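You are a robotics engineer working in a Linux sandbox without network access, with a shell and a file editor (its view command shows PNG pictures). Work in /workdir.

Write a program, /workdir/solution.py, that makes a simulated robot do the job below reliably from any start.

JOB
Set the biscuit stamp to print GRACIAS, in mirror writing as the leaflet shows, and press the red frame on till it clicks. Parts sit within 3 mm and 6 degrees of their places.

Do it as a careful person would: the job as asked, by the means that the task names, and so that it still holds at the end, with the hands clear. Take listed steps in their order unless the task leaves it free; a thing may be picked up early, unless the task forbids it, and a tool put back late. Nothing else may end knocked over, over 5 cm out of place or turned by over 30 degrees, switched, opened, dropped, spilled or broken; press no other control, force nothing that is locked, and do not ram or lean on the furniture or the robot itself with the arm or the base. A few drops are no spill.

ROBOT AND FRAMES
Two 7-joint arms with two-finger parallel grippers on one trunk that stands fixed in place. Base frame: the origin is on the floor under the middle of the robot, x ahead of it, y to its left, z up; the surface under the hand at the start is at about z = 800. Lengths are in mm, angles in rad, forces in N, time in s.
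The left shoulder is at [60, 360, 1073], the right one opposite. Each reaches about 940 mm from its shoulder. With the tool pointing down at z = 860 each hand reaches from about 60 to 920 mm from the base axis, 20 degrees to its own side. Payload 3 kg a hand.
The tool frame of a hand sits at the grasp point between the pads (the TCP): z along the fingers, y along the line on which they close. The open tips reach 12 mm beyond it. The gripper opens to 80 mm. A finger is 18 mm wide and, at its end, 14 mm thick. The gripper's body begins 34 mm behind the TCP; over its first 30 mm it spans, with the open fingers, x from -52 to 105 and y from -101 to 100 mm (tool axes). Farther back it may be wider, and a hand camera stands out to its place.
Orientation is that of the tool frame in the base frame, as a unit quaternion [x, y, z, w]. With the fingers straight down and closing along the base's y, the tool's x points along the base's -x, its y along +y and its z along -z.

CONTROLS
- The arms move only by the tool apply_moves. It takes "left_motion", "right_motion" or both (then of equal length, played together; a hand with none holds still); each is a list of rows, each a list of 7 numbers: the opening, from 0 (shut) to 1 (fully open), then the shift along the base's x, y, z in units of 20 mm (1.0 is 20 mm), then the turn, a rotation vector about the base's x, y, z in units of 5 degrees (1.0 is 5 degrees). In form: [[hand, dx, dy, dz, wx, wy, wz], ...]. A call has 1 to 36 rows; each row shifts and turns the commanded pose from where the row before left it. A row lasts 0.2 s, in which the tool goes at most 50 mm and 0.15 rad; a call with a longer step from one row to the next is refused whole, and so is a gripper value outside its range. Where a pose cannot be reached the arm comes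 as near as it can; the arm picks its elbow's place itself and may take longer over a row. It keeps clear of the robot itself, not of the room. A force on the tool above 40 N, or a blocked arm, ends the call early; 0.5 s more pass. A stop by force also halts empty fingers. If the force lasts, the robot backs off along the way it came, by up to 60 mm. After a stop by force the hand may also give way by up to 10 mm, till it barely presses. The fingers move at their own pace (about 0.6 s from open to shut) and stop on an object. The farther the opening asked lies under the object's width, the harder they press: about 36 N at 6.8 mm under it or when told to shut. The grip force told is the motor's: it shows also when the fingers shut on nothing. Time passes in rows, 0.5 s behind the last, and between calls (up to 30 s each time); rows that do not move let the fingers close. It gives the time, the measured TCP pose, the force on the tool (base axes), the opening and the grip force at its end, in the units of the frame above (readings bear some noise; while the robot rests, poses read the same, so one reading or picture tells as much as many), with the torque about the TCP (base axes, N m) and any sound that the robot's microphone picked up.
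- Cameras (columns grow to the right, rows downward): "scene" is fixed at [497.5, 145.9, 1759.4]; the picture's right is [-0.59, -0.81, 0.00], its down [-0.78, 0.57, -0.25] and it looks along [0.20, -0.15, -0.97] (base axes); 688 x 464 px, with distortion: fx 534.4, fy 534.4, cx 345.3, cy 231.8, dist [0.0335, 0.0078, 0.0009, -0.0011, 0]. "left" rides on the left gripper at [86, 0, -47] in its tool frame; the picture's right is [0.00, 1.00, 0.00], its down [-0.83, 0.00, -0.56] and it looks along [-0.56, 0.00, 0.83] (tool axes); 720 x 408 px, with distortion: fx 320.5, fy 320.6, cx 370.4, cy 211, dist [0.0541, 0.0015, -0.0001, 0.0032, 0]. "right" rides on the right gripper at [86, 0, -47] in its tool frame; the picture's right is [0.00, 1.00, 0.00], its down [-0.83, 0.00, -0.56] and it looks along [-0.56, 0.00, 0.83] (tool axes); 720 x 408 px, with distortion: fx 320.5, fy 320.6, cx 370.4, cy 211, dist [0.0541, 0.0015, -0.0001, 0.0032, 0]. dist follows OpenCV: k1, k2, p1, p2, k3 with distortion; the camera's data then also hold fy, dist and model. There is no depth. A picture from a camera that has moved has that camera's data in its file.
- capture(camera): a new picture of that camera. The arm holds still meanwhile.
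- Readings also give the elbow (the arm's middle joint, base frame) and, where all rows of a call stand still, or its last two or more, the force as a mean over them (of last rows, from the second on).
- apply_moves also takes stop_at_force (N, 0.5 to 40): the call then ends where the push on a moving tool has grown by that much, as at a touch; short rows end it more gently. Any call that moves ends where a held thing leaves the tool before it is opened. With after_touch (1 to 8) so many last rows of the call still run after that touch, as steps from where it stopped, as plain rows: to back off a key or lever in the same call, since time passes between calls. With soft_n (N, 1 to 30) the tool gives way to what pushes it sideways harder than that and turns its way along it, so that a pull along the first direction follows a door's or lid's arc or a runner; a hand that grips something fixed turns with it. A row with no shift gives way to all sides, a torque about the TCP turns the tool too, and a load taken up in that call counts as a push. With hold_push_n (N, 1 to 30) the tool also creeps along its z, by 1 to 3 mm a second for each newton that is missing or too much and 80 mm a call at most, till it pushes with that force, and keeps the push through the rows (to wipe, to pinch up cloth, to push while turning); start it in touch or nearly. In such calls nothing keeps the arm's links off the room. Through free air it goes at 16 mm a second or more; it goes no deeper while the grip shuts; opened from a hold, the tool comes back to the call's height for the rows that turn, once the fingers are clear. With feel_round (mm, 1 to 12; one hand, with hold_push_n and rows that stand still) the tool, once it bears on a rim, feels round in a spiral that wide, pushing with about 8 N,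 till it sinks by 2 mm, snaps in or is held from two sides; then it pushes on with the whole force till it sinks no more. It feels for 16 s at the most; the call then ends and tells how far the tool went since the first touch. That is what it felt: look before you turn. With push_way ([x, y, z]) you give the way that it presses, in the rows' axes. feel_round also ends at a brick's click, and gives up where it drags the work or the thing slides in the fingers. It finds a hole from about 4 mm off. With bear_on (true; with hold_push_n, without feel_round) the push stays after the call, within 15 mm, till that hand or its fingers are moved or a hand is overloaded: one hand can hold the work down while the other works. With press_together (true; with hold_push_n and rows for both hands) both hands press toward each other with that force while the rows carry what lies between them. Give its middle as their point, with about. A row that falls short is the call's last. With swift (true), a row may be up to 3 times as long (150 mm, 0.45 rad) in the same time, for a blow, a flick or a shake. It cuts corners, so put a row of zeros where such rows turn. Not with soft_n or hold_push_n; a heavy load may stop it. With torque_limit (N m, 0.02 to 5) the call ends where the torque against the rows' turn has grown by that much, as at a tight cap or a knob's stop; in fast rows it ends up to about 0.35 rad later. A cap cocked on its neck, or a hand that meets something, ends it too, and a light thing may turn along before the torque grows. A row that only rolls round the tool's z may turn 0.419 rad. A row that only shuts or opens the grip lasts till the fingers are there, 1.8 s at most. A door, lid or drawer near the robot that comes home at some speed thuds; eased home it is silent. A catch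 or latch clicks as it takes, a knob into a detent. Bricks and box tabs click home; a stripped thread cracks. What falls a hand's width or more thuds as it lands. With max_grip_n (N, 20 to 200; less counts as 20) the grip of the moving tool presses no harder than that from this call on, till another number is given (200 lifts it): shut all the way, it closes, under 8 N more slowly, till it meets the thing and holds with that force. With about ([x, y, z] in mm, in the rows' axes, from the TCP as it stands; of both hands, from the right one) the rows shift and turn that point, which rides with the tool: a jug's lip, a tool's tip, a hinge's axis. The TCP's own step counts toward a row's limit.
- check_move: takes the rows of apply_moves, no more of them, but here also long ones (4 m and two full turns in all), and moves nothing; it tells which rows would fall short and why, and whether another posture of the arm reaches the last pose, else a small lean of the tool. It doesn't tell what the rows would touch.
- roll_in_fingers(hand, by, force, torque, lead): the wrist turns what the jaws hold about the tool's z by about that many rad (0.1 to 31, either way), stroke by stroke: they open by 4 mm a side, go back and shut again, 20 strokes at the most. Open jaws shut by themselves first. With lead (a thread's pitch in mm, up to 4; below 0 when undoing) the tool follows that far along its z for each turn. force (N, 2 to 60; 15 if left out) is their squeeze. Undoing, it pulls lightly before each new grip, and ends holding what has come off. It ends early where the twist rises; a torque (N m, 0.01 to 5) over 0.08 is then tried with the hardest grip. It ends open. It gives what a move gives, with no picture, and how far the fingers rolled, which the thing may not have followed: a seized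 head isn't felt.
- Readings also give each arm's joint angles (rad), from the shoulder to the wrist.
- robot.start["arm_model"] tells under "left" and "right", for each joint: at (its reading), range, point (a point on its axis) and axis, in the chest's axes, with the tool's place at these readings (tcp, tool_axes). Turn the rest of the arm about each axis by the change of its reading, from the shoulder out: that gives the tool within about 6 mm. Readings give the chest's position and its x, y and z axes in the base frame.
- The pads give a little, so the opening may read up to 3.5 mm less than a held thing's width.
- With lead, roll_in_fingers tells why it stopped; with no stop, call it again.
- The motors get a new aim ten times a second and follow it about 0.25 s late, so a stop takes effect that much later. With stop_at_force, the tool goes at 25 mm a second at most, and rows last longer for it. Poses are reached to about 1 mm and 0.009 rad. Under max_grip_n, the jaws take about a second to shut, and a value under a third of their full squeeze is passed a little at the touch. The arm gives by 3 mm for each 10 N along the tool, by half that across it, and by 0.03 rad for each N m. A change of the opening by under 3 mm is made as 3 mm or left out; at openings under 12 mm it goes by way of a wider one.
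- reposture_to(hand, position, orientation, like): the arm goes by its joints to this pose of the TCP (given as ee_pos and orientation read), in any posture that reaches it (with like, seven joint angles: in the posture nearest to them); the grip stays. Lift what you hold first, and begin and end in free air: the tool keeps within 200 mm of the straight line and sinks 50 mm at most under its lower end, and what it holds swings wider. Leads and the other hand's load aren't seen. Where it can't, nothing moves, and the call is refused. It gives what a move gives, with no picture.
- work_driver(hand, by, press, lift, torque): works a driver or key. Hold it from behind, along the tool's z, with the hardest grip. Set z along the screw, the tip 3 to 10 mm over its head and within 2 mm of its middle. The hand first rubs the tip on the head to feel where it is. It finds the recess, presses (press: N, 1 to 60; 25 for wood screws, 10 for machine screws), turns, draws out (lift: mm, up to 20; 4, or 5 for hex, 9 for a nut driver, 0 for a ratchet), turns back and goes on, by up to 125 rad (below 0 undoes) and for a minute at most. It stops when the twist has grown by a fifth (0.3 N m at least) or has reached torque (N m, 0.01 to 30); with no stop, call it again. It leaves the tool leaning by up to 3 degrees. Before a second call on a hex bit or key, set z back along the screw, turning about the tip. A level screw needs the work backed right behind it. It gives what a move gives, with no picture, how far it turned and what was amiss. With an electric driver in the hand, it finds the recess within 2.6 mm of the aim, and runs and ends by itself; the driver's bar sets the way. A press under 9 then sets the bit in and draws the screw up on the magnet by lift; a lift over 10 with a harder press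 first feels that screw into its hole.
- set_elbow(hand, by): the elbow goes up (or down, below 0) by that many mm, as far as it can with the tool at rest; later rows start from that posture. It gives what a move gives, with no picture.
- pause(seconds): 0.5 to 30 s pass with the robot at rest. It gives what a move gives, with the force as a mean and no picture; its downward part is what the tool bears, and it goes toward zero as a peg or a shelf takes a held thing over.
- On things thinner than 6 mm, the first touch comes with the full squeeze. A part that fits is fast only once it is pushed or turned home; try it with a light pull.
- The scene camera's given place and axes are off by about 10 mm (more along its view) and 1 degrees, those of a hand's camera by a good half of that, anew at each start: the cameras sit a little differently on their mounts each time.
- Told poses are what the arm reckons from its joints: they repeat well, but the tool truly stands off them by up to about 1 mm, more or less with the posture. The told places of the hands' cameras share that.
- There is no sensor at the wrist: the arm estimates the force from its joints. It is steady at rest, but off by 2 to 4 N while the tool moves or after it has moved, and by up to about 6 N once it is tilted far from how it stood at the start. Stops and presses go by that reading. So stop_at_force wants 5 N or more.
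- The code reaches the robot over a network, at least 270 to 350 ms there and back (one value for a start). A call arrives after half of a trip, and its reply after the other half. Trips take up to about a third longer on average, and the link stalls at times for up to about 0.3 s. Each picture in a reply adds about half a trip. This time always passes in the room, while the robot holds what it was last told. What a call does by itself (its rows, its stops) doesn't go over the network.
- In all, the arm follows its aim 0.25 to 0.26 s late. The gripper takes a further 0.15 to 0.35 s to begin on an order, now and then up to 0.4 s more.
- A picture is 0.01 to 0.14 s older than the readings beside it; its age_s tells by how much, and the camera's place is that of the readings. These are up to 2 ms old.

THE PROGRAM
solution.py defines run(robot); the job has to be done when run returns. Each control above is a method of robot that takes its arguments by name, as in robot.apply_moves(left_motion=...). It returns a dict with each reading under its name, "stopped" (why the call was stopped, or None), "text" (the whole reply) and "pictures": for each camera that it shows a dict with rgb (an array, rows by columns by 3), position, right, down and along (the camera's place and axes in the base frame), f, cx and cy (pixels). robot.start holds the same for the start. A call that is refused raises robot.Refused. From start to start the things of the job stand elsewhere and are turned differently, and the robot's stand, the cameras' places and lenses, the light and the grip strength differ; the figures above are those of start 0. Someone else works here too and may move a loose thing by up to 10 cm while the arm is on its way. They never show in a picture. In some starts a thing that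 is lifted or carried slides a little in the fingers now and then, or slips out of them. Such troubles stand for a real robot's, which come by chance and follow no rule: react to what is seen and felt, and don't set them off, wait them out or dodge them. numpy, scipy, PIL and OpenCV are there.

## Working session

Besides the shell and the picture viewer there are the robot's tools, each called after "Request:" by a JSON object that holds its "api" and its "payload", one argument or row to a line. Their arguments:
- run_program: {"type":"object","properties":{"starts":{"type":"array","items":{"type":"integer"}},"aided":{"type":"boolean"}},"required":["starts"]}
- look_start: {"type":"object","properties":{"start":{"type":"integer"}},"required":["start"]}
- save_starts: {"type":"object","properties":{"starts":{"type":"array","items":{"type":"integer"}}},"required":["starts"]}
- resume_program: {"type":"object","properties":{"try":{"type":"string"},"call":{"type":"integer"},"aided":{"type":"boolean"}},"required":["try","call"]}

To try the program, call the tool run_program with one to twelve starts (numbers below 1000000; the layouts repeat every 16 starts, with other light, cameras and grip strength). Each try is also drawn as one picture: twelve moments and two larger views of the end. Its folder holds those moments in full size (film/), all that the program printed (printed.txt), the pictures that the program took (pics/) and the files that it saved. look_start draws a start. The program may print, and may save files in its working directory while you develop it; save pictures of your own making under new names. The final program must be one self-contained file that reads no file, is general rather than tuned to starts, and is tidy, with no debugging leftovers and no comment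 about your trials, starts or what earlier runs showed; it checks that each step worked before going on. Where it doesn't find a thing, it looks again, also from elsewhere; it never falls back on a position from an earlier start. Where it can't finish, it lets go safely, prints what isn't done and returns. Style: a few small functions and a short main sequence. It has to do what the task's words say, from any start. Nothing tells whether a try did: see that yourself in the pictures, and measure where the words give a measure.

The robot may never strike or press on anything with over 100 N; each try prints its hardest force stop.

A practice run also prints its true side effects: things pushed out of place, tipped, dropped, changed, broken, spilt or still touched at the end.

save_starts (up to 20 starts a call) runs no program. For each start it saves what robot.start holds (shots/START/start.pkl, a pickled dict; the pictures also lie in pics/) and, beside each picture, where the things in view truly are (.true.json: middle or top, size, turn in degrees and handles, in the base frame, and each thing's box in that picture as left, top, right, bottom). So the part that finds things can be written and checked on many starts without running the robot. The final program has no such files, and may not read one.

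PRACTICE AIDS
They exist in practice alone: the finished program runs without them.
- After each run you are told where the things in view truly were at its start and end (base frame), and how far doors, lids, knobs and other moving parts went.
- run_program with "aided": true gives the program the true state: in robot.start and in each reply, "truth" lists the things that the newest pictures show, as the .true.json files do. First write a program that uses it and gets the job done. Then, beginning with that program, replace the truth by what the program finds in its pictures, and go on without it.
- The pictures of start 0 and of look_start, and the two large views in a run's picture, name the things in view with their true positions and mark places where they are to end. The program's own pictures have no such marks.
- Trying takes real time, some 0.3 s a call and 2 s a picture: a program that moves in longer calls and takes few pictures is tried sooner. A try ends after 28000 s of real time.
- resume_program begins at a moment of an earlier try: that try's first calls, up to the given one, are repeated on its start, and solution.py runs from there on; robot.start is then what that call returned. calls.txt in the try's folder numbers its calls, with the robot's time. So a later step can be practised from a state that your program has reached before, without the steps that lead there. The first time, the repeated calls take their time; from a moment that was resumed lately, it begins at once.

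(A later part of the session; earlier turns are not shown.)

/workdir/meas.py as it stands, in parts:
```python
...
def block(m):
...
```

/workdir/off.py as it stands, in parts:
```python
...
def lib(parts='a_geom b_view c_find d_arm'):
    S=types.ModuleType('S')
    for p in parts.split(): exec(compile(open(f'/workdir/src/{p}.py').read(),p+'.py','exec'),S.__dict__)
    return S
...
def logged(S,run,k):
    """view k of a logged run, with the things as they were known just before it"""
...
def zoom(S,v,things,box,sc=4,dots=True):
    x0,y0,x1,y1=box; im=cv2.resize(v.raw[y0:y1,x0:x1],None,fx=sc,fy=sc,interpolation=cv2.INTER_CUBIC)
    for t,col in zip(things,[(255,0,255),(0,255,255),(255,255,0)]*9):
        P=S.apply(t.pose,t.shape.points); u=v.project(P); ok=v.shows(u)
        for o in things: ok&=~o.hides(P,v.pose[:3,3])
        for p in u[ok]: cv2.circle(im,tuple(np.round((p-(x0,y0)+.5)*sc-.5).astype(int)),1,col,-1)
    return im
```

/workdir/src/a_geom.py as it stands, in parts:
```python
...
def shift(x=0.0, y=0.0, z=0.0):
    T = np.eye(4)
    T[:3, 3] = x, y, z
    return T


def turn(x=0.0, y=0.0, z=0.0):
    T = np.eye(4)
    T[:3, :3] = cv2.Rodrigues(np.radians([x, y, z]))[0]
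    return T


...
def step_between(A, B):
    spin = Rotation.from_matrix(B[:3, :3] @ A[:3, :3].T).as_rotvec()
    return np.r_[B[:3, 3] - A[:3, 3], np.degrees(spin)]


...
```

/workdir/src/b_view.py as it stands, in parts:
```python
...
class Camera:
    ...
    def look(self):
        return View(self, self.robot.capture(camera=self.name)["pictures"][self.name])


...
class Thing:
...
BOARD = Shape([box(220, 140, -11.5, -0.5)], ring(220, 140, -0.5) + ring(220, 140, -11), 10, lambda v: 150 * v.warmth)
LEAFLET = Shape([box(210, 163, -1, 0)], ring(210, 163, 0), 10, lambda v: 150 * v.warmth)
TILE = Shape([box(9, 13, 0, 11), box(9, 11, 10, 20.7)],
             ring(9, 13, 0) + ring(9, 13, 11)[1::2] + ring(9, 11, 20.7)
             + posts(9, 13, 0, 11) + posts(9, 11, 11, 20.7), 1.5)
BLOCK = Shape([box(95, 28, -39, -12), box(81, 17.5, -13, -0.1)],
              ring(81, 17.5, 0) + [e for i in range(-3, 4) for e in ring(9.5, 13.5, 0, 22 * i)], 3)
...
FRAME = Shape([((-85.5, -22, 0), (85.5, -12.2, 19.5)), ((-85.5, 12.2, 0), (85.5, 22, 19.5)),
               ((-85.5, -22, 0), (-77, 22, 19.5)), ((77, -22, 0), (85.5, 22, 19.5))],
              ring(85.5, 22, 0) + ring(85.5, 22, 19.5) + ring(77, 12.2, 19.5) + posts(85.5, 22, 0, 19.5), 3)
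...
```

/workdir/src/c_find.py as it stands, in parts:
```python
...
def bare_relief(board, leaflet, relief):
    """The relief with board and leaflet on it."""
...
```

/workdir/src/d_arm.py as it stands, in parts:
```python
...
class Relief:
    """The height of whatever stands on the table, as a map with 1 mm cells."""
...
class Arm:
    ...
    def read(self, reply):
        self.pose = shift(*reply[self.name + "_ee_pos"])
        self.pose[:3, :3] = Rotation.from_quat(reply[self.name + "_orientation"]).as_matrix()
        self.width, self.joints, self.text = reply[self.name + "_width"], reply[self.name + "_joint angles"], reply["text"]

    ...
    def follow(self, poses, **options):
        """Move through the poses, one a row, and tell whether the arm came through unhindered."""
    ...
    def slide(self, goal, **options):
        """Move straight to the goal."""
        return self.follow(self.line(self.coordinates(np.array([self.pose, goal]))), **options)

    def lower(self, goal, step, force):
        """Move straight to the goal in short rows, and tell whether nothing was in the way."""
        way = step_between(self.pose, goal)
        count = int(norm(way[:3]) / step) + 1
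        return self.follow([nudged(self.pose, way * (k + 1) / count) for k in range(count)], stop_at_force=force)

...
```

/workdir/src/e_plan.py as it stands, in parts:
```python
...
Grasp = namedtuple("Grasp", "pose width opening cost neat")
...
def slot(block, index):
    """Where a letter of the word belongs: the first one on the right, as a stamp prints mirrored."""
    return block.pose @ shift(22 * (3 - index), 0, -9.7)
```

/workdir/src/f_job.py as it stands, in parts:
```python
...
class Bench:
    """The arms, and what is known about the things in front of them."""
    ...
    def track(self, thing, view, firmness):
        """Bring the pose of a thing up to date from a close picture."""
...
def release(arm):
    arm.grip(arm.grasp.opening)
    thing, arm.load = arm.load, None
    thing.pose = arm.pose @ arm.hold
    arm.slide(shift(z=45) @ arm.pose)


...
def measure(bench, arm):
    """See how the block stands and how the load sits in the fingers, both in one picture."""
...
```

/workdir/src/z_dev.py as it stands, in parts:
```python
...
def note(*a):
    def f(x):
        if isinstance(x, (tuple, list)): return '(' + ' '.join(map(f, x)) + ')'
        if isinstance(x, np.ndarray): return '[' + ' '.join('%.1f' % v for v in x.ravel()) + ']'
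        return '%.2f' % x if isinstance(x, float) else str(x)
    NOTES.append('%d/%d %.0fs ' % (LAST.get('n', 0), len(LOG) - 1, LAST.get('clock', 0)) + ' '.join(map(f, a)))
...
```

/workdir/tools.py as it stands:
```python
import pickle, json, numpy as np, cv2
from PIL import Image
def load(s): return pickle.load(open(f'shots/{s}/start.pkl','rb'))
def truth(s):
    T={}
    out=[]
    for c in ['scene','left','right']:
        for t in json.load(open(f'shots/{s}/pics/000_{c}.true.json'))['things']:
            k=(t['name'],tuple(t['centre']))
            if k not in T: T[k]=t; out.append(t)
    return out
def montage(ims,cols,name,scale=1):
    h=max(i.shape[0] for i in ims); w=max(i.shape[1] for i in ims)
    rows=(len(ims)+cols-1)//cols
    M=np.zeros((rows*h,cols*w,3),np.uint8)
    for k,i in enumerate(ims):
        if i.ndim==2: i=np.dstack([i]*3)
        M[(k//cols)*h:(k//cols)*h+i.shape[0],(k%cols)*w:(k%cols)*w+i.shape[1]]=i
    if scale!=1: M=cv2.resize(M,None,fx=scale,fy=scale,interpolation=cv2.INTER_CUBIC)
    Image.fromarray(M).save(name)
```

View /workdir/v/a.png

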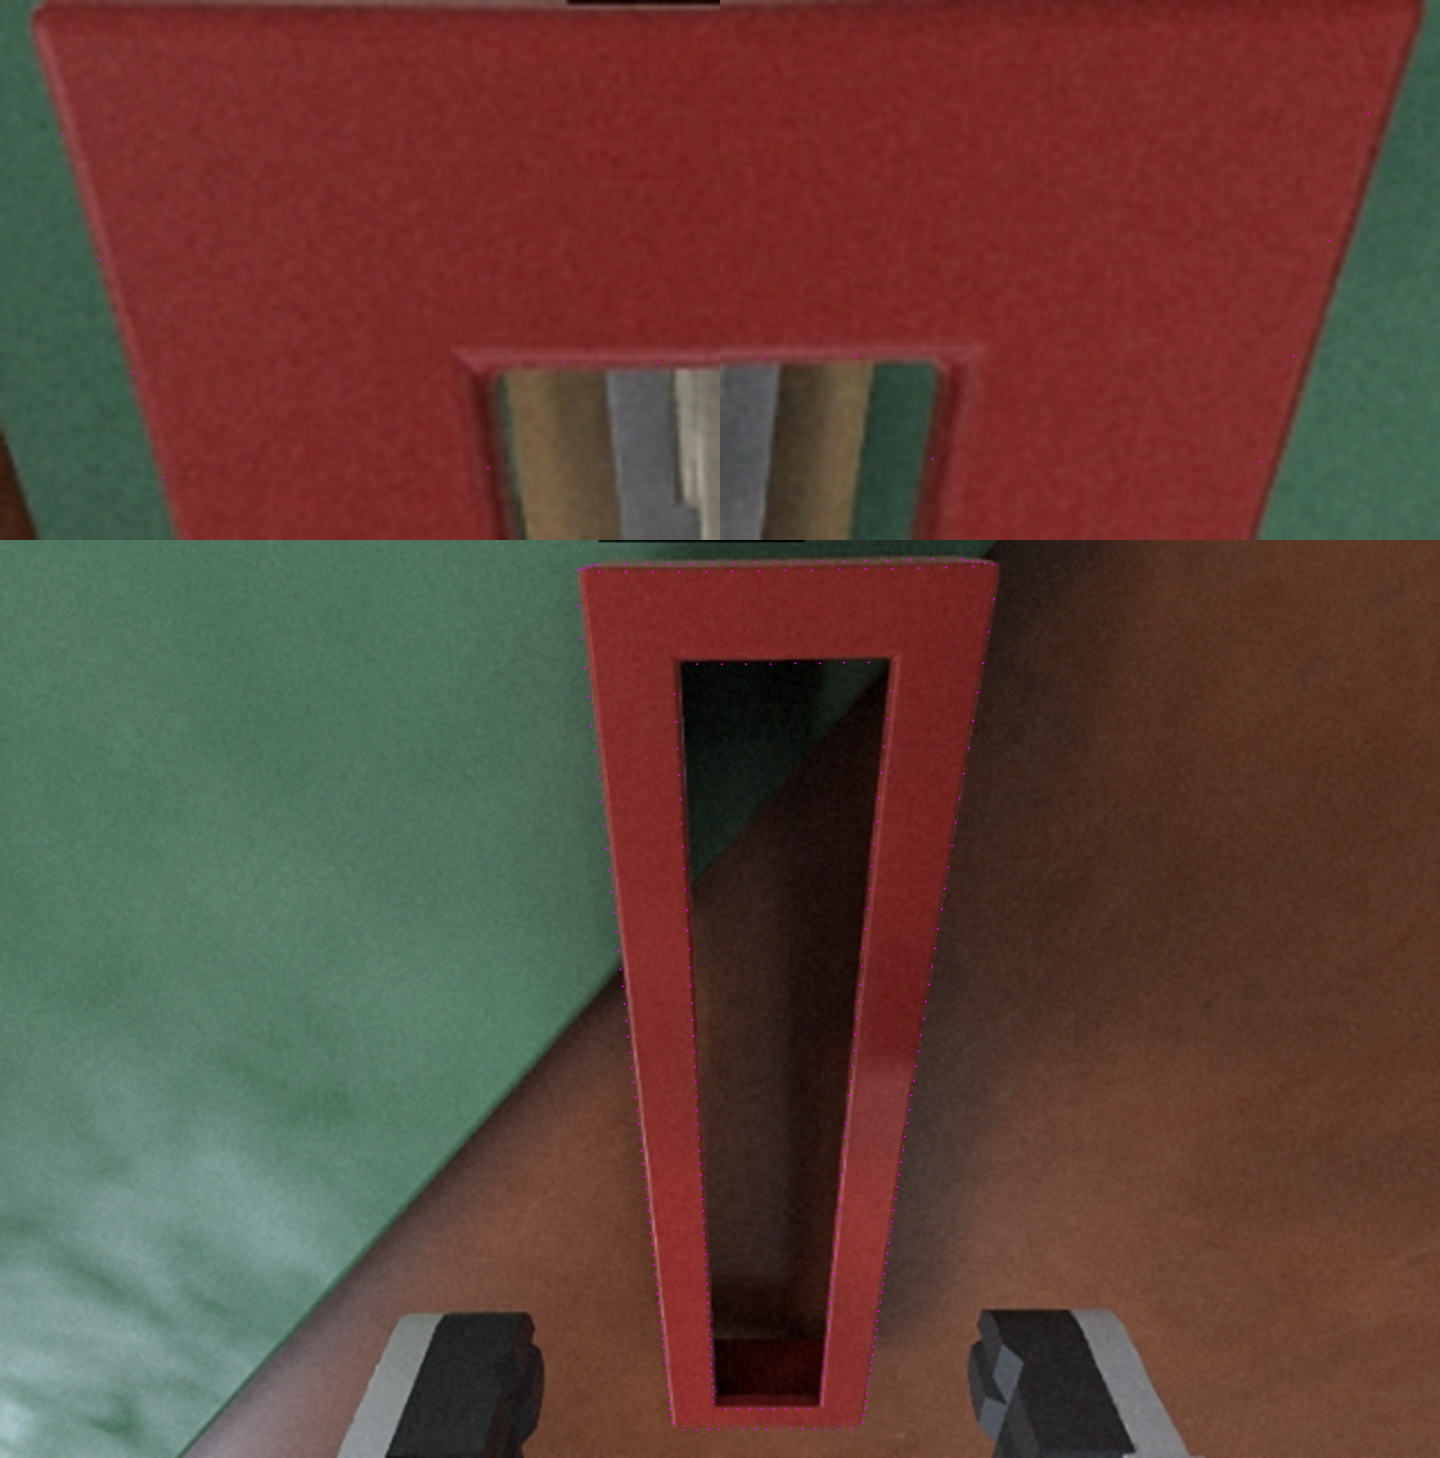

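```bash
cd /workdir && rm -f v/a.png && cat > t7.py <<'E'
from off import *
S=lib('a_geom b_view c_find d_arm e_plan')
ims=[]
for run,k in (('015_start1',14),('015_start1',60),('015_start0',13),('015_start0',17)):
    v,arm,things,fx=logged(S,run,k)
    ims.append(zoom(S,v,[arm.load,things[0]],(300,180,440,320),5))
    print(run,k,S.step_between(S.DOWN,arm.hold),arm.hold[:3,3])
cv2.imwrite('v/a.png',np.concatenate([np.concatenate(ims[:2],1),np.concatenate(ims[2:],1)])[...,::-1])
E
python3 t7.py
```

```text
015_start1 14 [-3.1   0.05 27.93  0.6  -9.48  0.01] [-3.1   0.05 27.93]
015_start1 60 [ 3.2   0.47 28.63 -0.54 19.62 -0.55] [ 3.2   0.47 28.63]
015_start0 13 [  4.39   0.2   27.65  15.76  -1.75 179.29] [ 4.39  0.2  27.65]
015_start0 17 [  3.92   0.15  28.18  16.28  -2.28 179.04] [ 3.92  0.15 28.18]
```

View /workdir/v/a.png

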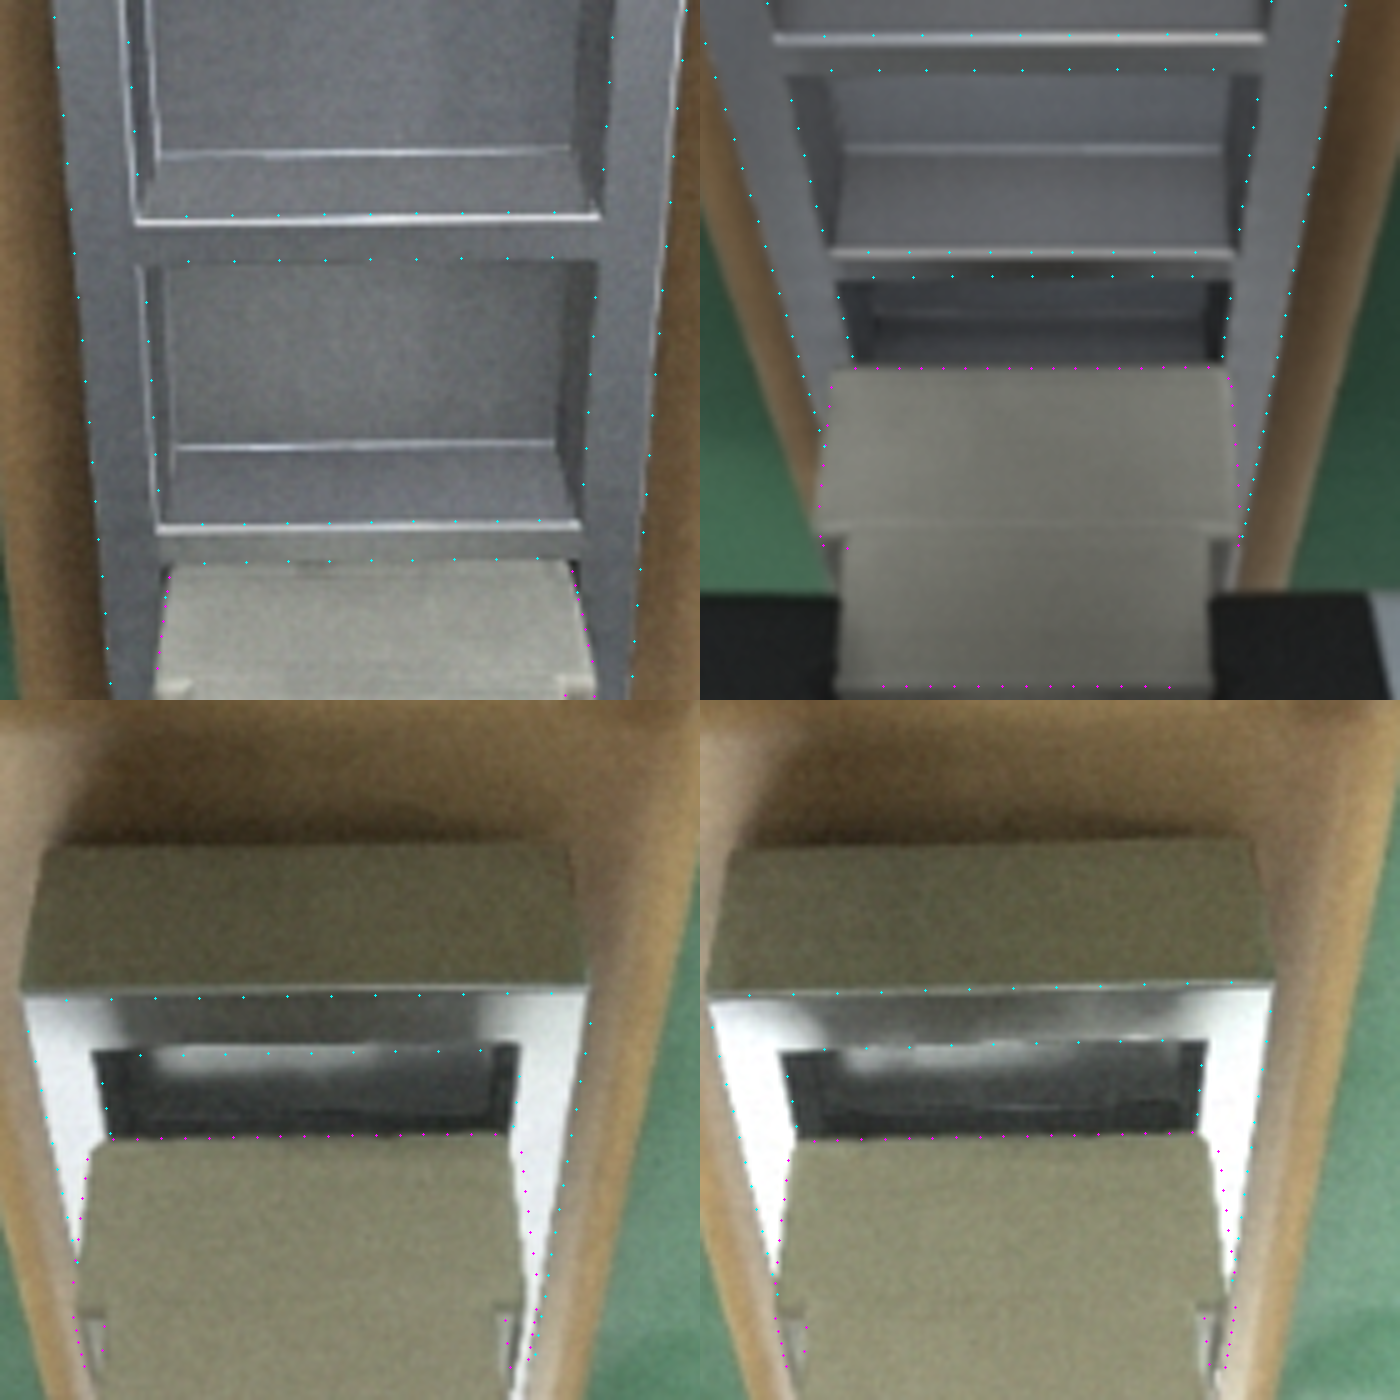

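```bash
cd /workdir
cat > src/x_state.py <<'E'


import pickle
def restore_bench(robot, run, k):
    D = pickle.load(open('/workdir/runs/%s/log.pkl' % run, 'rb')); st = D['log'][k]['st']
    now, robot.start = robot.start, D['start']
    b = Bench(robot)
    shapes = {342: BLOCK, 430: FRAME, 'block': BLOCK, 'frame': FRAME}
    b.things = [Thing(shapes.get(n, TILE), p, le) for n, p, le in st['things']]
    b.block = b.things[0]; b.frame = [t for t in b.things if t.shape is FRAME][0]
    b.board, b.leaflet = Thing(BOARD, st['fixed'][0]), Thing(LEAFLET, st['fixed'][1])
    b.ground = bare_relief(b.board, b.leaflet, Relief())
    for i in range(7):
        for t in b.things:
            if t.shape is TILE and norm(t.place - slot(b.block, i)[:3, 3]) < 5: b.slots[i] = t
    for c in [a.camera for a in b.arms] + [b.scene]: c.mount, c.cast = st['cams'][c.name]
    for a in b.arms:
        a.read(now); a.aim, a.settled, a.opening = a.pose, 0, a.width
        _, a.hold, i = st['arms'][a.name]
        if i is not None:
            a.load, a.opening = b.things[i], 0
            w = 44 if a.load.shape is FRAME else 22
            a.grasp = Grasp(inv(a.hold), w, w + 12, 0, True)
    return b
E
cat > src/x_try.py <<'E'


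def run(robot):
    bench = restore_bench(robot, '015_start1', 81)
    arm = bench.arms[0]
    seat = inv(bench.block.pose) @ min((bench.block.pose @ shift(z=-12) @ turn(z=a) for a in (0, 180)), key=lambda T: norm(step_between(T @ inv(arm.hold), arm.pose)[3:]))
    def tool(height, x=0, y=0):
        return bench.block.pose @ shift(x, y, height) @ seat @ inv(arm.hold)
    arm.slide(tool(48))
    view = arm.look()
    bench.track(bench.block, view, (0.1, 0.1, 0.5, 8, 8, 0.05))
    for x, y in ((3, 0), (2, 0), (-2, 0), (1.2, 0), (-1.2, 0), (0, 2), (0, -2), (0, 1.2), (0, -1.2), (0, 0), (0, 0), (0.5, 0), (-0.5, 0), (0, 0.5), (0, -0.5)):
        arm.slide(tool(18, x, y))
        arm.slide(tool(14.5, x, y))
        free = arm.lower(tool(6, x, y), 1.5, 6)
        note('TRY', x, y, free, step_between(tool(0), arm.pose))
        arm.look()
    arm.slide(tool(48))
    bench.track(bench.block, arm.look(), (0.1, 0.1, 0.5, 8, 8, 0.05))
E
cat > mkx.sh <<'E'
cd /workdir; cat src/a_geom.py src/b_view.py src/c_find.py src/d_arm.py src/e_plan.py src/f_job.py src/x_state.py ${1:-src/x_try.py} src/z_dev.py > solution.py; python3 -c "import solution"
E
sh mkx.sh; sed -n 266,272p runs/015_start1/calls.txt
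```

```text
266 523.0 s apply_moves
267 524.4 s apply_moves
268 526.9 s apply_moves
269 527.2 s capture
270 528.8 s apply_moves
271 529.1 s capture
272 533.5 s apply_moves
```

Request:
{"api": "resume_program", "payload": {
  "try": "015_start1",
  "call": 268,
  "aided": true
}}

```text
start 1: the program ran to its end; ended at 609 s after 64 calls; force stops 0; side effects: ls frame is still touched; picture: runs/016_start1/film.png
truly, at the start (base frame, mm): stamp block middle [530.0, 70.0, 831.0], turned 90.0 degrees; letter g tile middle [596.0, 144.0, 824.0], turned -72.0 degrees; letter r tile middle [455.0, 25.0, 824.0], turned 174.0 degrees; letter a tile middle [456.0, 241.0, 824.0], turned -69.0 degrees; letter c tile middle [659.0, -109.0, 824.0], turned 139.0 degrees; letter i tile middle [630.0, 330.0, 812.0], turned 10.0 degrees; letter a tile middle [662.0, 17.0, 824.0], turned 103.0 degrees; letter s tile middle [478.0, 307.0, 812.0], turned -177.0 degrees; stamp frame middle [768.0, 139.0, 818.0], turned 131.0 degrees; letter p tile middle [610.0, 260.0, 824.0], turned -88.0 degrees; letter u tile middle [615.0, -120.0, 824.0], turned 93.0 degrees; dough ball middle [553.0, 355.0, 820.0]; letter e tile middle [530.0, -65.0, 824.0], turned 89.0 degrees; dough ball middle [547.0, 433.0, 820.0]; dough ball middle [478.0, 443.0, 817.0]; white thread middle [636.0, 458.0, 801.0]
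truly, at the end (base frame, mm): stamp block middle [530.0, 68.0, 831.0], turned 90.0 degrees; letter g tile middle [530.0, 133.0, 854.0], turned 90.0 degrees; letter r tile middle [530.0, 111.0, 854.0], turned 90.0 degrees; letter a tile middle [530.0, 24.0, 854.0], turned 90.0 degrees; letter c tile middle [530.0, 67.0, 854.0], turned 90.0 degrees; letter i tile middle [530.0, 46.0, 854.0], turned -90.0 degrees; letter a tile middle [530.0, 89.0, 854.0], turned 90.0 degrees; letter s tile middle [530.0, 2.0, 854.0], turned 90.0 degrees; stamp frame middle [530.0, 68.0, 897.0], turned 90.0 degrees; small green board middle [590.0, 70.0, 806.0], turned 90.0 degrees; letter e tile middle [530.0, -65.0, 824.0], turned 89.0 degrees; stamp leaflet middle [322.0, 60.0, 933.0], turned 90.0 degrees; letter u tile middle [615.0, -120.0, 824.0], turned 93.0 degrees; letter p tile middle [610.0, 260.0, 824.0], turned -88.0 degrees; dough ball middle [553.0, 355.0, 820.0]; wooden biscuit press middle [685.0, -405.0, 843.0], turned -90.0 degrees
```

```bash
cd /workdir && cat runs/016_start1/notes.txt | grep -v '  !' | cut -c1-150
```

```text
2/0 528s track 342 0.77 [-0.0 -1.0 -0.5 0.0 -0.0 -0.0]
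5/0 534s TRY 3 0 True [0.4 2.7 6.2 -0.0 0.0 0.2]
9/1 539s TRY 2 0 True [-0.0 2.3 5.9 -0.0 0.0 -0.3]
13/2 544s TRY -2 0 True [0.3 -2.6 7.7 0.7 -0.1 0.2]
17/3 549s TRY 1.20 0 True [-0.2 1.3 5.6 -0.0 0.0 -0.3]
21/4 554s TRY -1.20 0 True [-0.1 -1.4 7.8 0.5 -0.1 0.2]
25/5 560s TRY 0 2 True [-1.8 0.4 4.9 -0.2 -0.1 -0.3]
29/6 564s TRY 0 -2 False [2.6 -0.3 11.7 -0.5 -0.1 -0.1]
33/7 570s TRY 0 1.20 True [-1.1 -0.1 6.2 -0.1 0.3 -0.0]
37/8 575s TRY 0 -1.20 True [1.1 -0.5 5.8 0.1 -0.4 0.2]
41/9 580s TRY 0 0 True [0.2 -0.2 6.1 -0.0 -0.1 -0.3]
45/10 585s TRY 0 0 True [-0.1 0.2 6.0 -0.0 -0.1 -0.3]
49/11 590s TRY 0.50 0 True [0.4 0.5 5.5 -0.0 -0.1 0.2]
53/12 596s TRY -0.50 0 True [-0.2 -0.0 6.4 0.1 0.3 -0.0]
57/13 601s TRY 0 0.50 True [-0.1 0.2 5.8 0.1 0.3 -0.0]
61/14 606s TRY 0 -0.50 True [0.4 0.1 5.9 -0.0 0.0 -0.0]
64/16 608s track 342 0.75 [0.1 -1.1 0.1 0.0 0.0 -0.1]
```

```bash
cd /workdir && rm -f v/a.png && python3 - <<'E'
import pickle,cv2,numpy as np
D=pickle.load(open('runs/016_start1/log.pkl','rb'))
ims=[cv2.imdecode(D['log'][k]['pic']['rgb'],1)[:,160:600] for k in (0,1,3,6,10,16)]
cv2.imwrite('v/a.png',np.concatenate([np.concatenate(ims[:3],1),np.concatenate(ims[3:],1)])[...,::-1])
for k,l in enumerate(D['log']):
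    print(k,[(t['name'][6:],t['centre'],t['tilt'],t['foot_top_z']) for t in l['truth'] if t['name'] in('stamp frame','stamp block')], l['r']['left_force'], l['r']['left_moment'])
E
```

```text
0 [('block', [530.0, 69.0, 831.0], 0, [812.0, 851.0]), ('frame', [530.0, 68.0, 897.0], 0, [887.0, 907.0])] [0.7, -0.8, 2.2] [0.11, 0.03, -0.14]
1 [('block', [530.0, 70.0, 831.0], 0, [812.0, 851.0]), ('frame', [530.0, 70.0, 855.0], 0, [845.0, 865.0])] [-1.5, -2.4, 2.1] [0.33, 0.0, -0.21]
2 [('block', [530.0, 70.0, 831.0], 0, [812.0, 851.0]), ('frame', [530.0, 70.0, 855.0], 0, [845.0, 865.0])] [-1.7, -2.4, 0.8] [0.32, 0.0, 0.02]
3 [('block', [530.0, 69.0, 831.0], 0, [812.0, 851.0]), ('frame', [530.0, 65.0, 857.0], 3, [843.0, 871.0])] [-1.4, -3.5, 6.3] [0.9, -0.22, -0.23]
4 [('block', [530.0, 69.0, 831.0], 0, [812.0, 851.0]), ('frame', [530.0, 69.0, 855.0], 2, [842.0, 868.0])] [0.9, -2.2, 2.3] [0.18, -0.14, -0.03]
5 [('block', [530.0, 69.0, 831.0], 0, [812.0, 851.0]), ('frame', [530.0, 66.0, 857.0], 3, [843.0, 871.0])] [-2.3, -1.8, 5.3] [0.64, -0.23, 0.05]
6 [('block', [529.0, 69.0, 831.0], 0, [812.0, 851.0]), ('frame', [528.0, 68.0, 854.0], 2, [842.0, 867.0])] [0.4, -1.4, 2.3] [0.5, -0.26, -0.06]
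7 [('block', [529.0, 69.0, 831.0], 0, [812.0, 851.0]), ('frame', [532.0, 67.0, 861.0], 0, [851.0, 871.0])] [-1.9, -1.7, 2.8] [0.32, -0.13, -0.15]
8 [('block', [529.0, 68.0, 831.0], 0, [812.0, 851.0]), ('frame', [529.0, 67.0, 855.0], 1, [844.0, 866.0])] [0.2, -1.0, 3.5] [0.31, -0.12, -0.1]
9 [('block', [531.0, 68.0, 831.0], 0, [812.0, 851.0]), ('frame', [531.0, 67.0, 855.0], 1, [844.0, 866.0])] [-0.8, -2.3, 3.0] [0.54, -0.03, -0.15]
10 [('block', [530.0, 68.0, 831.0], 0, [812.0, 851.0]), ('frame', [530.0, 67.0, 855.0], 1, [844.0, 866.0])] [0.4, -2.5, 2.3] [0.35, 0.14, 0.15]
11 [('block', [530.0, 68.0, 831.0], 0, [812.0, 851.0]), ('frame', [530.0, 68.0, 855.0], 1, [844.0, 866.0])] [-0.2, -2.3, 3.0] [0.43, -0.07, -0.25]
12 [('block', [530.0, 68.0, 831.0], 0, [812.0, 851.0]), ('frame', [530.0, 68.0, 855.0], 1, [844.0, 866.0])] [-0.8, -3.3, 1.4] [0.43, -0.18, -0.21]
13 [('block', [530.0, 68.0, 831.0], 0, [812.0, 851.0]), ('frame', [530.0, 67.0, 856.0], 1, [845.0, 867.0])] [-1.5, -3.5, 2.9] [0.5, -0.22, -0.06]
14 [('block', [530.0, 68.0, 831.0], 0, [812.0, 851.0]), ('frame', [530.0, 68.0, 855.0], 1, [844.0, 866.0])] [0.2, -2.1, 2.9] [0.28, 0.04, -0.13]
15 [('block', [530.0, 68.0, 831.0], 0, [812.0, 851.0]), ('frame', [530.0, 68.0, 855.0], 1, [844.0, 866.0])] [-1.0, -2.4, 2.6] [0.5, -0.3, 0.04]
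16 [('block', [530.0, 68.0, 831.0], 0, [812.0, 851.0]), ('frame', [530.0, 68.0, 897.0], 1, [886.0, 908.0])] [-1.7, -4.0, -1.4] [0.6, -0.44, -0.02]
```

View /workdir/v/a.png

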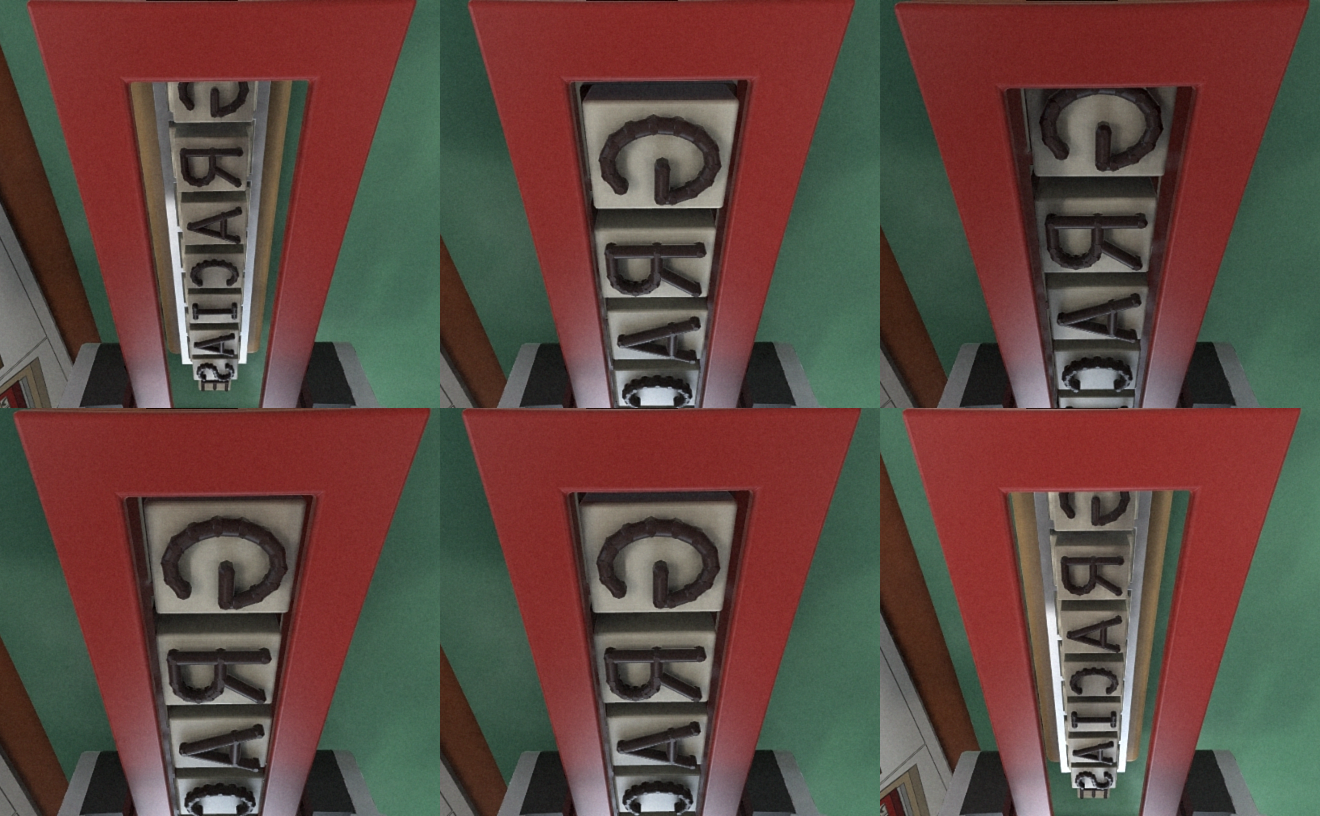

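```bash
cd /workdir && cat > src/x_try.py <<'E'


def run(robot):
    bench = restore_bench(robot, '015_start1', 81)
    arm = bench.arms[0]
    seat = inv(bench.block.pose) @ min((bench.block.pose @ shift(z=-12) @ turn(z=a) for a in (0, 180)), key=lambda T: norm(step_between(T @ inv(arm.hold), arm.pose)[3:]))
    def tool(height, x=0, y=0):
        return bench.block.pose @ shift(x, y, height) @ seat @ inv(arm.hold)
    arm.slide(tool(48))
    view = arm.look()
    bench.track(bench.block, view, (0.1, 0.1, 0.5, 8, 8, 0.05))
    x, y = 0.8, 0
    arm.slide(tool(18, x, y))
    arm.slide(tool(14.5, x, y))
    for h, f in ((6, 6), (-2, 6), (-6, 12), (-10, 20), (-14, 30)):
        free = arm.lower(tool(h, x, y), 1.5, f)
        note('TRY', h, f, free, step_between(tool(0), arm.pose), '\n' + arm.text)
        arm.look()
    free = arm.lower(tool(3, x, y), 1.5, 6)
    note('PULL', free, step_between(tool(0), arm.pose), '\n' + arm.text)
    arm.look()
    arm.slide(tool(0, x, y))
    release(arm)
    arm.look()
    arm.slide(shift(z=60) @ arm.pose)
    arm.look()
E
sh mkx.sh
```

```text
(no output)
```

Request:
{"api": "resume_program", "payload": {
  "try": "015_start1",
  "call": 268,
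  "aided": true
}}

```text
start 1: the program ran to its end; ended at 556 s after 22 calls; force stops 0; side effects: none; picture: runs/017_start1/film.png
truly, at the start (base frame, mm): stamp block middle [530.0, 70.0, 831.0], turned 90.0 degrees; letter g tile middle [596.0, 144.0, 824.0], turned -72.0 degrees; letter r tile middle [455.0, 25.0, 824.0], turned 174.0 degrees; letter a tile middle [456.0, 241.0, 824.0], turned -69.0 degrees; letter c tile middle [659.0, -109.0, 824.0], turned 139.0 degrees; letter i tile middle [630.0, 330.0, 812.0], turned 10.0 degrees; letter a tile middle [662.0, 17.0, 824.0], turned 103.0 degrees; letter s tile middle [478.0, 307.0, 812.0], turned -177.0 degrees; stamp frame middle [768.0, 139.0, 818.0], turned 131.0 degrees; letter p tile middle [610.0, 260.0, 824.0], turned -88.0 degrees; letter u tile middle [615.0, -120.0, 824.0], turned 93.0 degrees; dough ball middle [553.0, 355.0, 820.0]; letter e tile middle [530.0, -65.0, 824.0], turned 89.0 degrees; dough ball middle [547.0, 433.0, 820.0]; dough ball middle [478.0, 443.0, 817.0]; white thread middle [636.0, 458.0, 801.0]
truly, at the end (base frame, mm): stamp block middle [530.0, 69.0, 831.0], turned 90.0 degrees; letter g tile middle [530.0, 134.0, 854.0], turned 90.0 degrees; letter r tile middle [530.0, 112.0, 854.0], turned 90.0 degrees; letter a tile middle [530.0, 24.0, 854.0], turned 90.0 degrees; letter c tile middle [530.0, 68.0, 854.0], turned 90.0 degrees; letter i tile middle [530.0, 47.0, 854.0], turned -90.0 degrees; letter a tile middle [530.0, 90.0, 854.0], turned 90.0 degrees; letter s tile middle [530.0, 3.0, 854.0], turned 90.0 degrees; stamp frame middle [530.0, 69.0, 848.0], turned 90.0 degrees; small green board middle [590.0, 70.0,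 806.0], turned 90.0 degrees; letter e tile middle [530.0, -65.0, 824.0], turned 89.0 degrees; stamp leaflet middle [322.0, 60.0, 933.0], turned 90.0 degrees; letter u tile middle [615.0, -120.0, 824.0], turned 93.0 degrees; letter p tile middle [610.0, 260.0, 824.0], turned -88.0 degrees; wooden biscuit press middle [685.0, -405.0, 843.0], turned -90.0 degrees; dough ball middle [553.0, 355.0, 820.0]
```

```bash
cd /workdir && cat runs/017_start1/notes.txt | grep -v -e '^right_' -e chest -e elbow -e joint -e orientation -e clock -e _pos -e width | cut -c1-400; python3 - <<'E'
import pickle,cv2,numpy as np
D=pickle.load(open('runs/017_start1/log.pkl','rb'))
ims=[cv2.imdecode(D['log'][k]['pic']['rgb'],1)[:,160:600] for k in (1,2,4,5,7,8)]
cv2.imwrite('v/a.png',np.concatenate([np.concatenate(ims[:3],1),np.concatenate(ims[3:],1)])[...,::-1])
for k,l in enumerate(D['log']):
    print(k,[(t['name'][6:],t['centre'],t['tilt'],t['foot_top_z']) for t in l['truth'] if t['name'] in('stamp frame','stamp block')])
E
```

```text
2/0 528s track 342 0.77 [-0.0 -1.0 -0.5 0.0 -0.0 -0.0]
5/0 534s TRY 6 6 True [0.1 0.7 6.2 -0.0 0.0 0.2] 
left_force: [-0.9, -2.9, 2.0]
left_moment: [0.54, -0.06, -0.16]
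left_grip_force: 31.9
7/1 536s   ! apply_moves stopped in row 7 (left hand): the force on the tool changed by as much ()
7/1 536s TRY -2 6 False [0.1 0.7 0.1 -0.0 -0.1 0.2] 
left_force: [-2.1, -2.6, 2.2]
left_moment: [0.47, -0.15, -0.13]
left_grip_force: 32.0
stopped in row 7 (left hand): the force on the tool changed by as much as was asked; the commanded pose now lies on the row's line, as far along as the tool got
9/2 539s   ! apply_moves stopped in row 5 (left hand): the force on the tool changed by as much ()
9/2 539s TRY -6 12 False [0.2 0.7 0.0 -0.0 -0.1 0.2] 
left_force: [-2.7, -2.4, 3.4]
left_moment: [0.53, -0.13, -0.19]
left_grip_force: 31.9
stopped in row 5 (left hand): the force on the tool changed by as much as was asked; the commanded pose now lies on the row's line, as far along as the tool got
11/3 542s   ! apply_moves stopped in row 8 (left hand): the force on the tool changed by as much ()
11/3 542s TRY -10 20 False [0.7 0.4 0.2 -0.1 -0.1 -0.0] 
left_force: [-1.3, -2.5, 2.1]
left_moment: [0.43, -0.09, 0.09]
left_grip_force: 31.5
stopped in row 8 (left hand): the force on the tool changed by as much as was asked; the commanded pose now lies on the row's line, as far along as the tool got
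13/4 546s   ! apply_moves stopped in row 11 (left hand): the force on the tool changed by as muc ()
13/4 546s TRY -14 30 False [1.7 0.3 -0.9 -0.1 -0.2 -0.0] 
left_force: [-1.7, -2.4, 1.2]
left_moment: [0.31, -0.19, 0.1]
left_grip_force: 31.7
heard: snap
stopped in row 11 (left hand): the force on the tool changed by as much as was asked; the commanded pose now lies on the row's line, as far along as the tool got
15/5 548s   ! apply_moves stopped in row 4 (left hand): the force on the tool changed by as much ()
15/5 548s PULL False [-0.3 1.0 -1.2 -0.1 -0.1 -0.0] 
left_force: [-1.6, -2.0, -2.0]
left_moment: [0.43, -0.21, -0.11]
left_grip_force: 31.8
stopped in row 4 (left hand): the force on the tool changed by as much as was asked; the commanded pose now lies on the row's line, as far along as the tool got
0 [('block', [530.0, 69.0, 831.0], 0, [812.0, 851.0]), ('frame', [530.0, 68.0, 897.0], 0, [887.0, 907.0])]
1 [('block', [530.0, 69.0, 831.0], 0, [812.0, 851.0]), ('frame', [530.0, 68.0, 855.0], 0, [845.0, 865.0])]
2 [('block', [530.0, 69.0, 831.0], 0, [812.0, 851.0]), ('frame', [530.0, 68.0, 849.0], 0, [839.0, 859.0])]
3 [('block', [530.0, 69.0, 831.0], 0, [812.0, 851.0]), ('frame', [530.0, 68.0, 849.0], 0, [839.0, 859.0])]
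4 [('block', [530.0, 68.0, 831.0], 0, [812.0, 851.0]), ('frame', [531.0, 68.0, 849.0], 0, [839.0, 859.0])]
5 [('block', [532.0, 68.0, 831.0], 0, [812.0, 851.0]), ('frame', [532.0, 68.0, 848.0], 0, [838.0, 858.0])]
6 [('block', [530.0, 69.0, 831.0], 0, [812.0, 851.0]), ('frame', [530.0, 69.0, 848.0], 0, [838.0, 858.0])]
7 [('block', [530.0, 69.0, 831.0], 0, [812.0, 851.0]), ('frame', [530.0, 69.0, 848.0], 0, [838.0, 858.0])]
8 [('block', [530.0, 69.0, 831.0], 0, [812.0, 851.0]), ('frame', [530.0, 69.0, 848.0], 0, [838.0, 858.0])]
```

View /workdir/v/a.png

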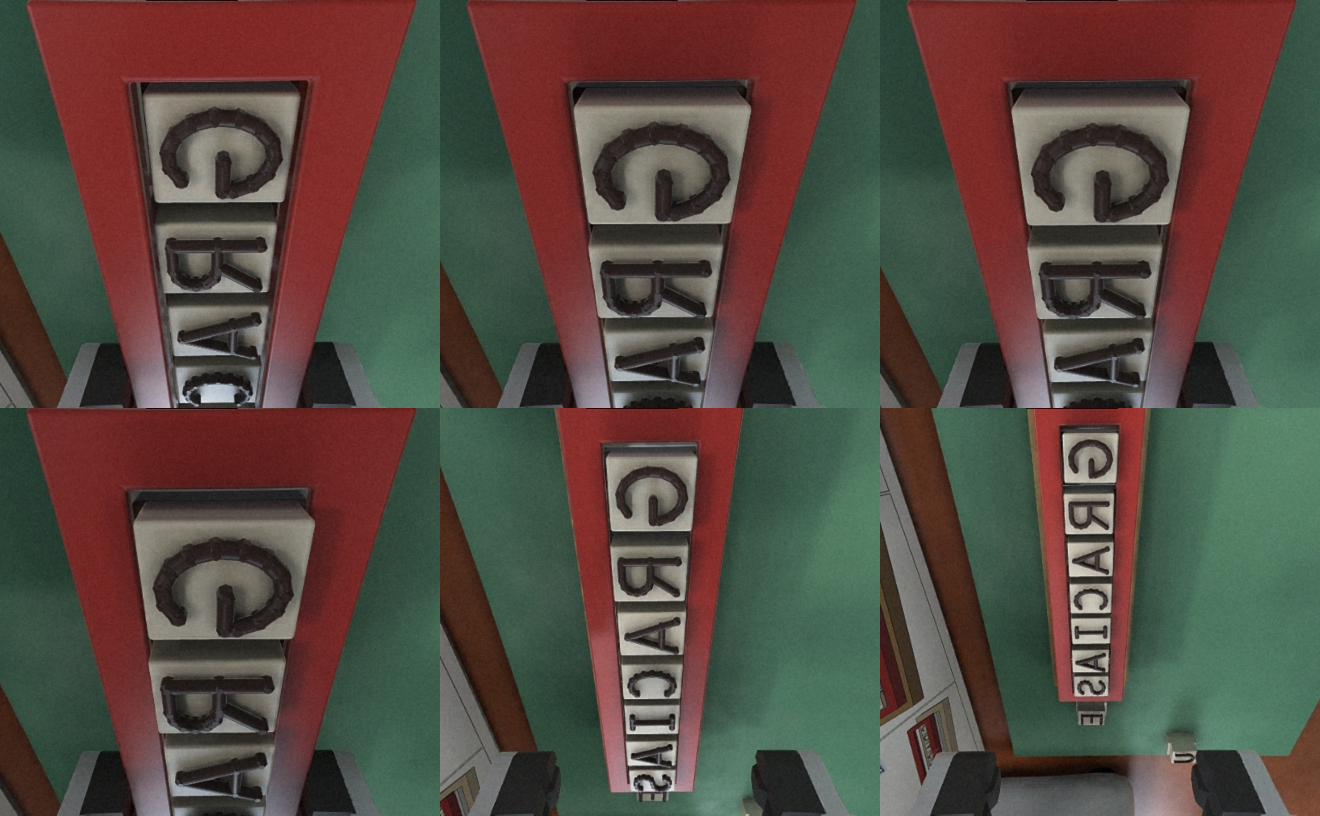

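```bash
cd /workdir
cat > src/x_try.py <<'E'


def run(robot):
    bench = restore_bench(robot, '015_start1', 12)
    arm = bench.arms[0]
    seat = shift(66, 0, -9)
    def tool(height, push=0, lean=0, sx=1, sy=1, x=0, y=0):
        corner = shift(9 * sx, 13 * sy, 2)
        return bench.block.pose @ shift(x + push * sx, y + push * sy, height) @ seat @ corner @ turn(-8 * sy * lean, 11 * sx * lean) @ inv(corner) @ inv(arm.hold)
    measure(bench, arm)
    k = 0
    for x, y in ((0, 0), (0, 0), (0, 0), (0, 0), (1, 1), (1, 1), (1, 1), (1, 1), (-1, 1), (-1, 1), (-1, 1), (-1, 1), (-.7, -.7), (-.7, -.7), (-.7, -.7), (-.7, -.7)):
        sx, sy = ((1, 1), (-1, -1), (1, -1), (-1, 1))[k % 4]; k += 1
        o = dict(sx=sx, sy=sy, x=x, y=y)
        arm.slide(tool(17))
        measure(bench, arm)
        arm.slide(tool(13, -1.3, 1, **o))
        way = [(11, -1.3, 1), (9, -1.3, 1), (7, -1.3, 1), (7, 0, 1), (7, 1.2, 1)] + [(7, 1.2 + 0.1 * i, 1 - i / 6) for i in range(1, 7)] + [(5.5, 1.8, 0), (4, 1.8, 0), (2.5, 1.8, 0), (1, 1.8, 0)]
        free = arm.follow([tool(*w, **o) for w in way], stop_at_force=7)
        note('TRY', (x, y), (sx, sy), free, step_between(tool(0), arm.pose))
        arm.look()
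        arm.slide(shift(z=14) @ arm.pose)
E
sh mkx.sh; sed -n 34,37p runs/015_start1/calls.txt
```

```text
34 112.1 s apply_moves
35 118.7 s apply_moves
36 119.0 s capture
37 120.6 s apply_moves
```

Request:
{"api": "resume_program", "payload": {
  "try": "015_start1",
  "call": 35,
  "aided": true
}}

```text
start 1: the program ran to its end; ended at 265 s after 97 calls; force stops 0; side effects: ls g0 is still touched; picture: runs/018_start1/film.png
truly, at the start (base frame, mm): stamp block middle [530.0, 70.0, 831.0], turned 90.0 degrees; letter g tile middle [596.0, 144.0, 824.0], turned -72.0 degrees; letter r tile middle [455.0, 25.0, 824.0], turned 174.0 degrees; letter a tile middle [456.0, 241.0, 824.0], turned -69.0 degrees; letter c tile middle [659.0, -109.0, 824.0], turned 139.0 degrees; letter i tile middle [630.0, 330.0, 812.0], turned 10.0 degrees; letter a tile middle [662.0, 17.0, 824.0], turned 103.0 degrees; letter s tile middle [478.0, 307.0, 812.0], turned -177.0 degrees; stamp frame middle [768.0, 139.0, 818.0], turned 131.0 degrees; letter p tile middle [610.0, 260.0, 824.0], turned -88.0 degrees; letter u tile middle [615.0, -120.0, 824.0], turned 93.0 degrees; dough ball middle [553.0, 355.0, 820.0]; letter e tile middle [530.0, -65.0, 824.0], turned 89.0 degrees; dough ball middle [547.0, 433.0, 820.0]; dough ball middle [478.0, 443.0, 817.0]; white thread middle [636.0, 458.0, 801.0]
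truly, at the end (base frame, mm): stamp block middle [527.0, 51.0, 831.0], turned 92.0 degrees; letter g tile middle [525.0, 117.0, 869.0], turned 91.0 degrees; letter r tile middle [455.0, 25.0, 824.0], turned 174.0 degrees; letter a tile middle [456.0, 241.0, 824.0], turned -69.0 degrees; letter c tile middle [659.0, -109.0, 824.0], turned 139.0 degrees; letter i tile middle [630.0, 330.0, 812.0], turned 10.0 degrees; letter a tile middle [662.0, 17.0, 824.0], turned 103.0 degrees; letter s tile middle [478.0, 307.0, 812.0], turned -177.0 degrees; stamp frame middle [768.0, 139.0, 818.0], turned 131.0 degrees; small green board middle [590.0, 70.0, 806.0], turned 90.0 degrees; letter p tile middle [610.0, 260.0, 824.0], turned -88.0 degrees; letter e tile middle [530.0, -65.0, 824.0], turned 89.0 degrees; stamp leaflet middle [325.0, 60.0, 933.0], turned 90.0 degrees; dough ball middle [553.0, 355.0, 820.0]; letter u tile middle [615.0, -120.0, 824.0], turned 93.0 degrees; dough block middle [375.0, 359.0, 811.0]
```

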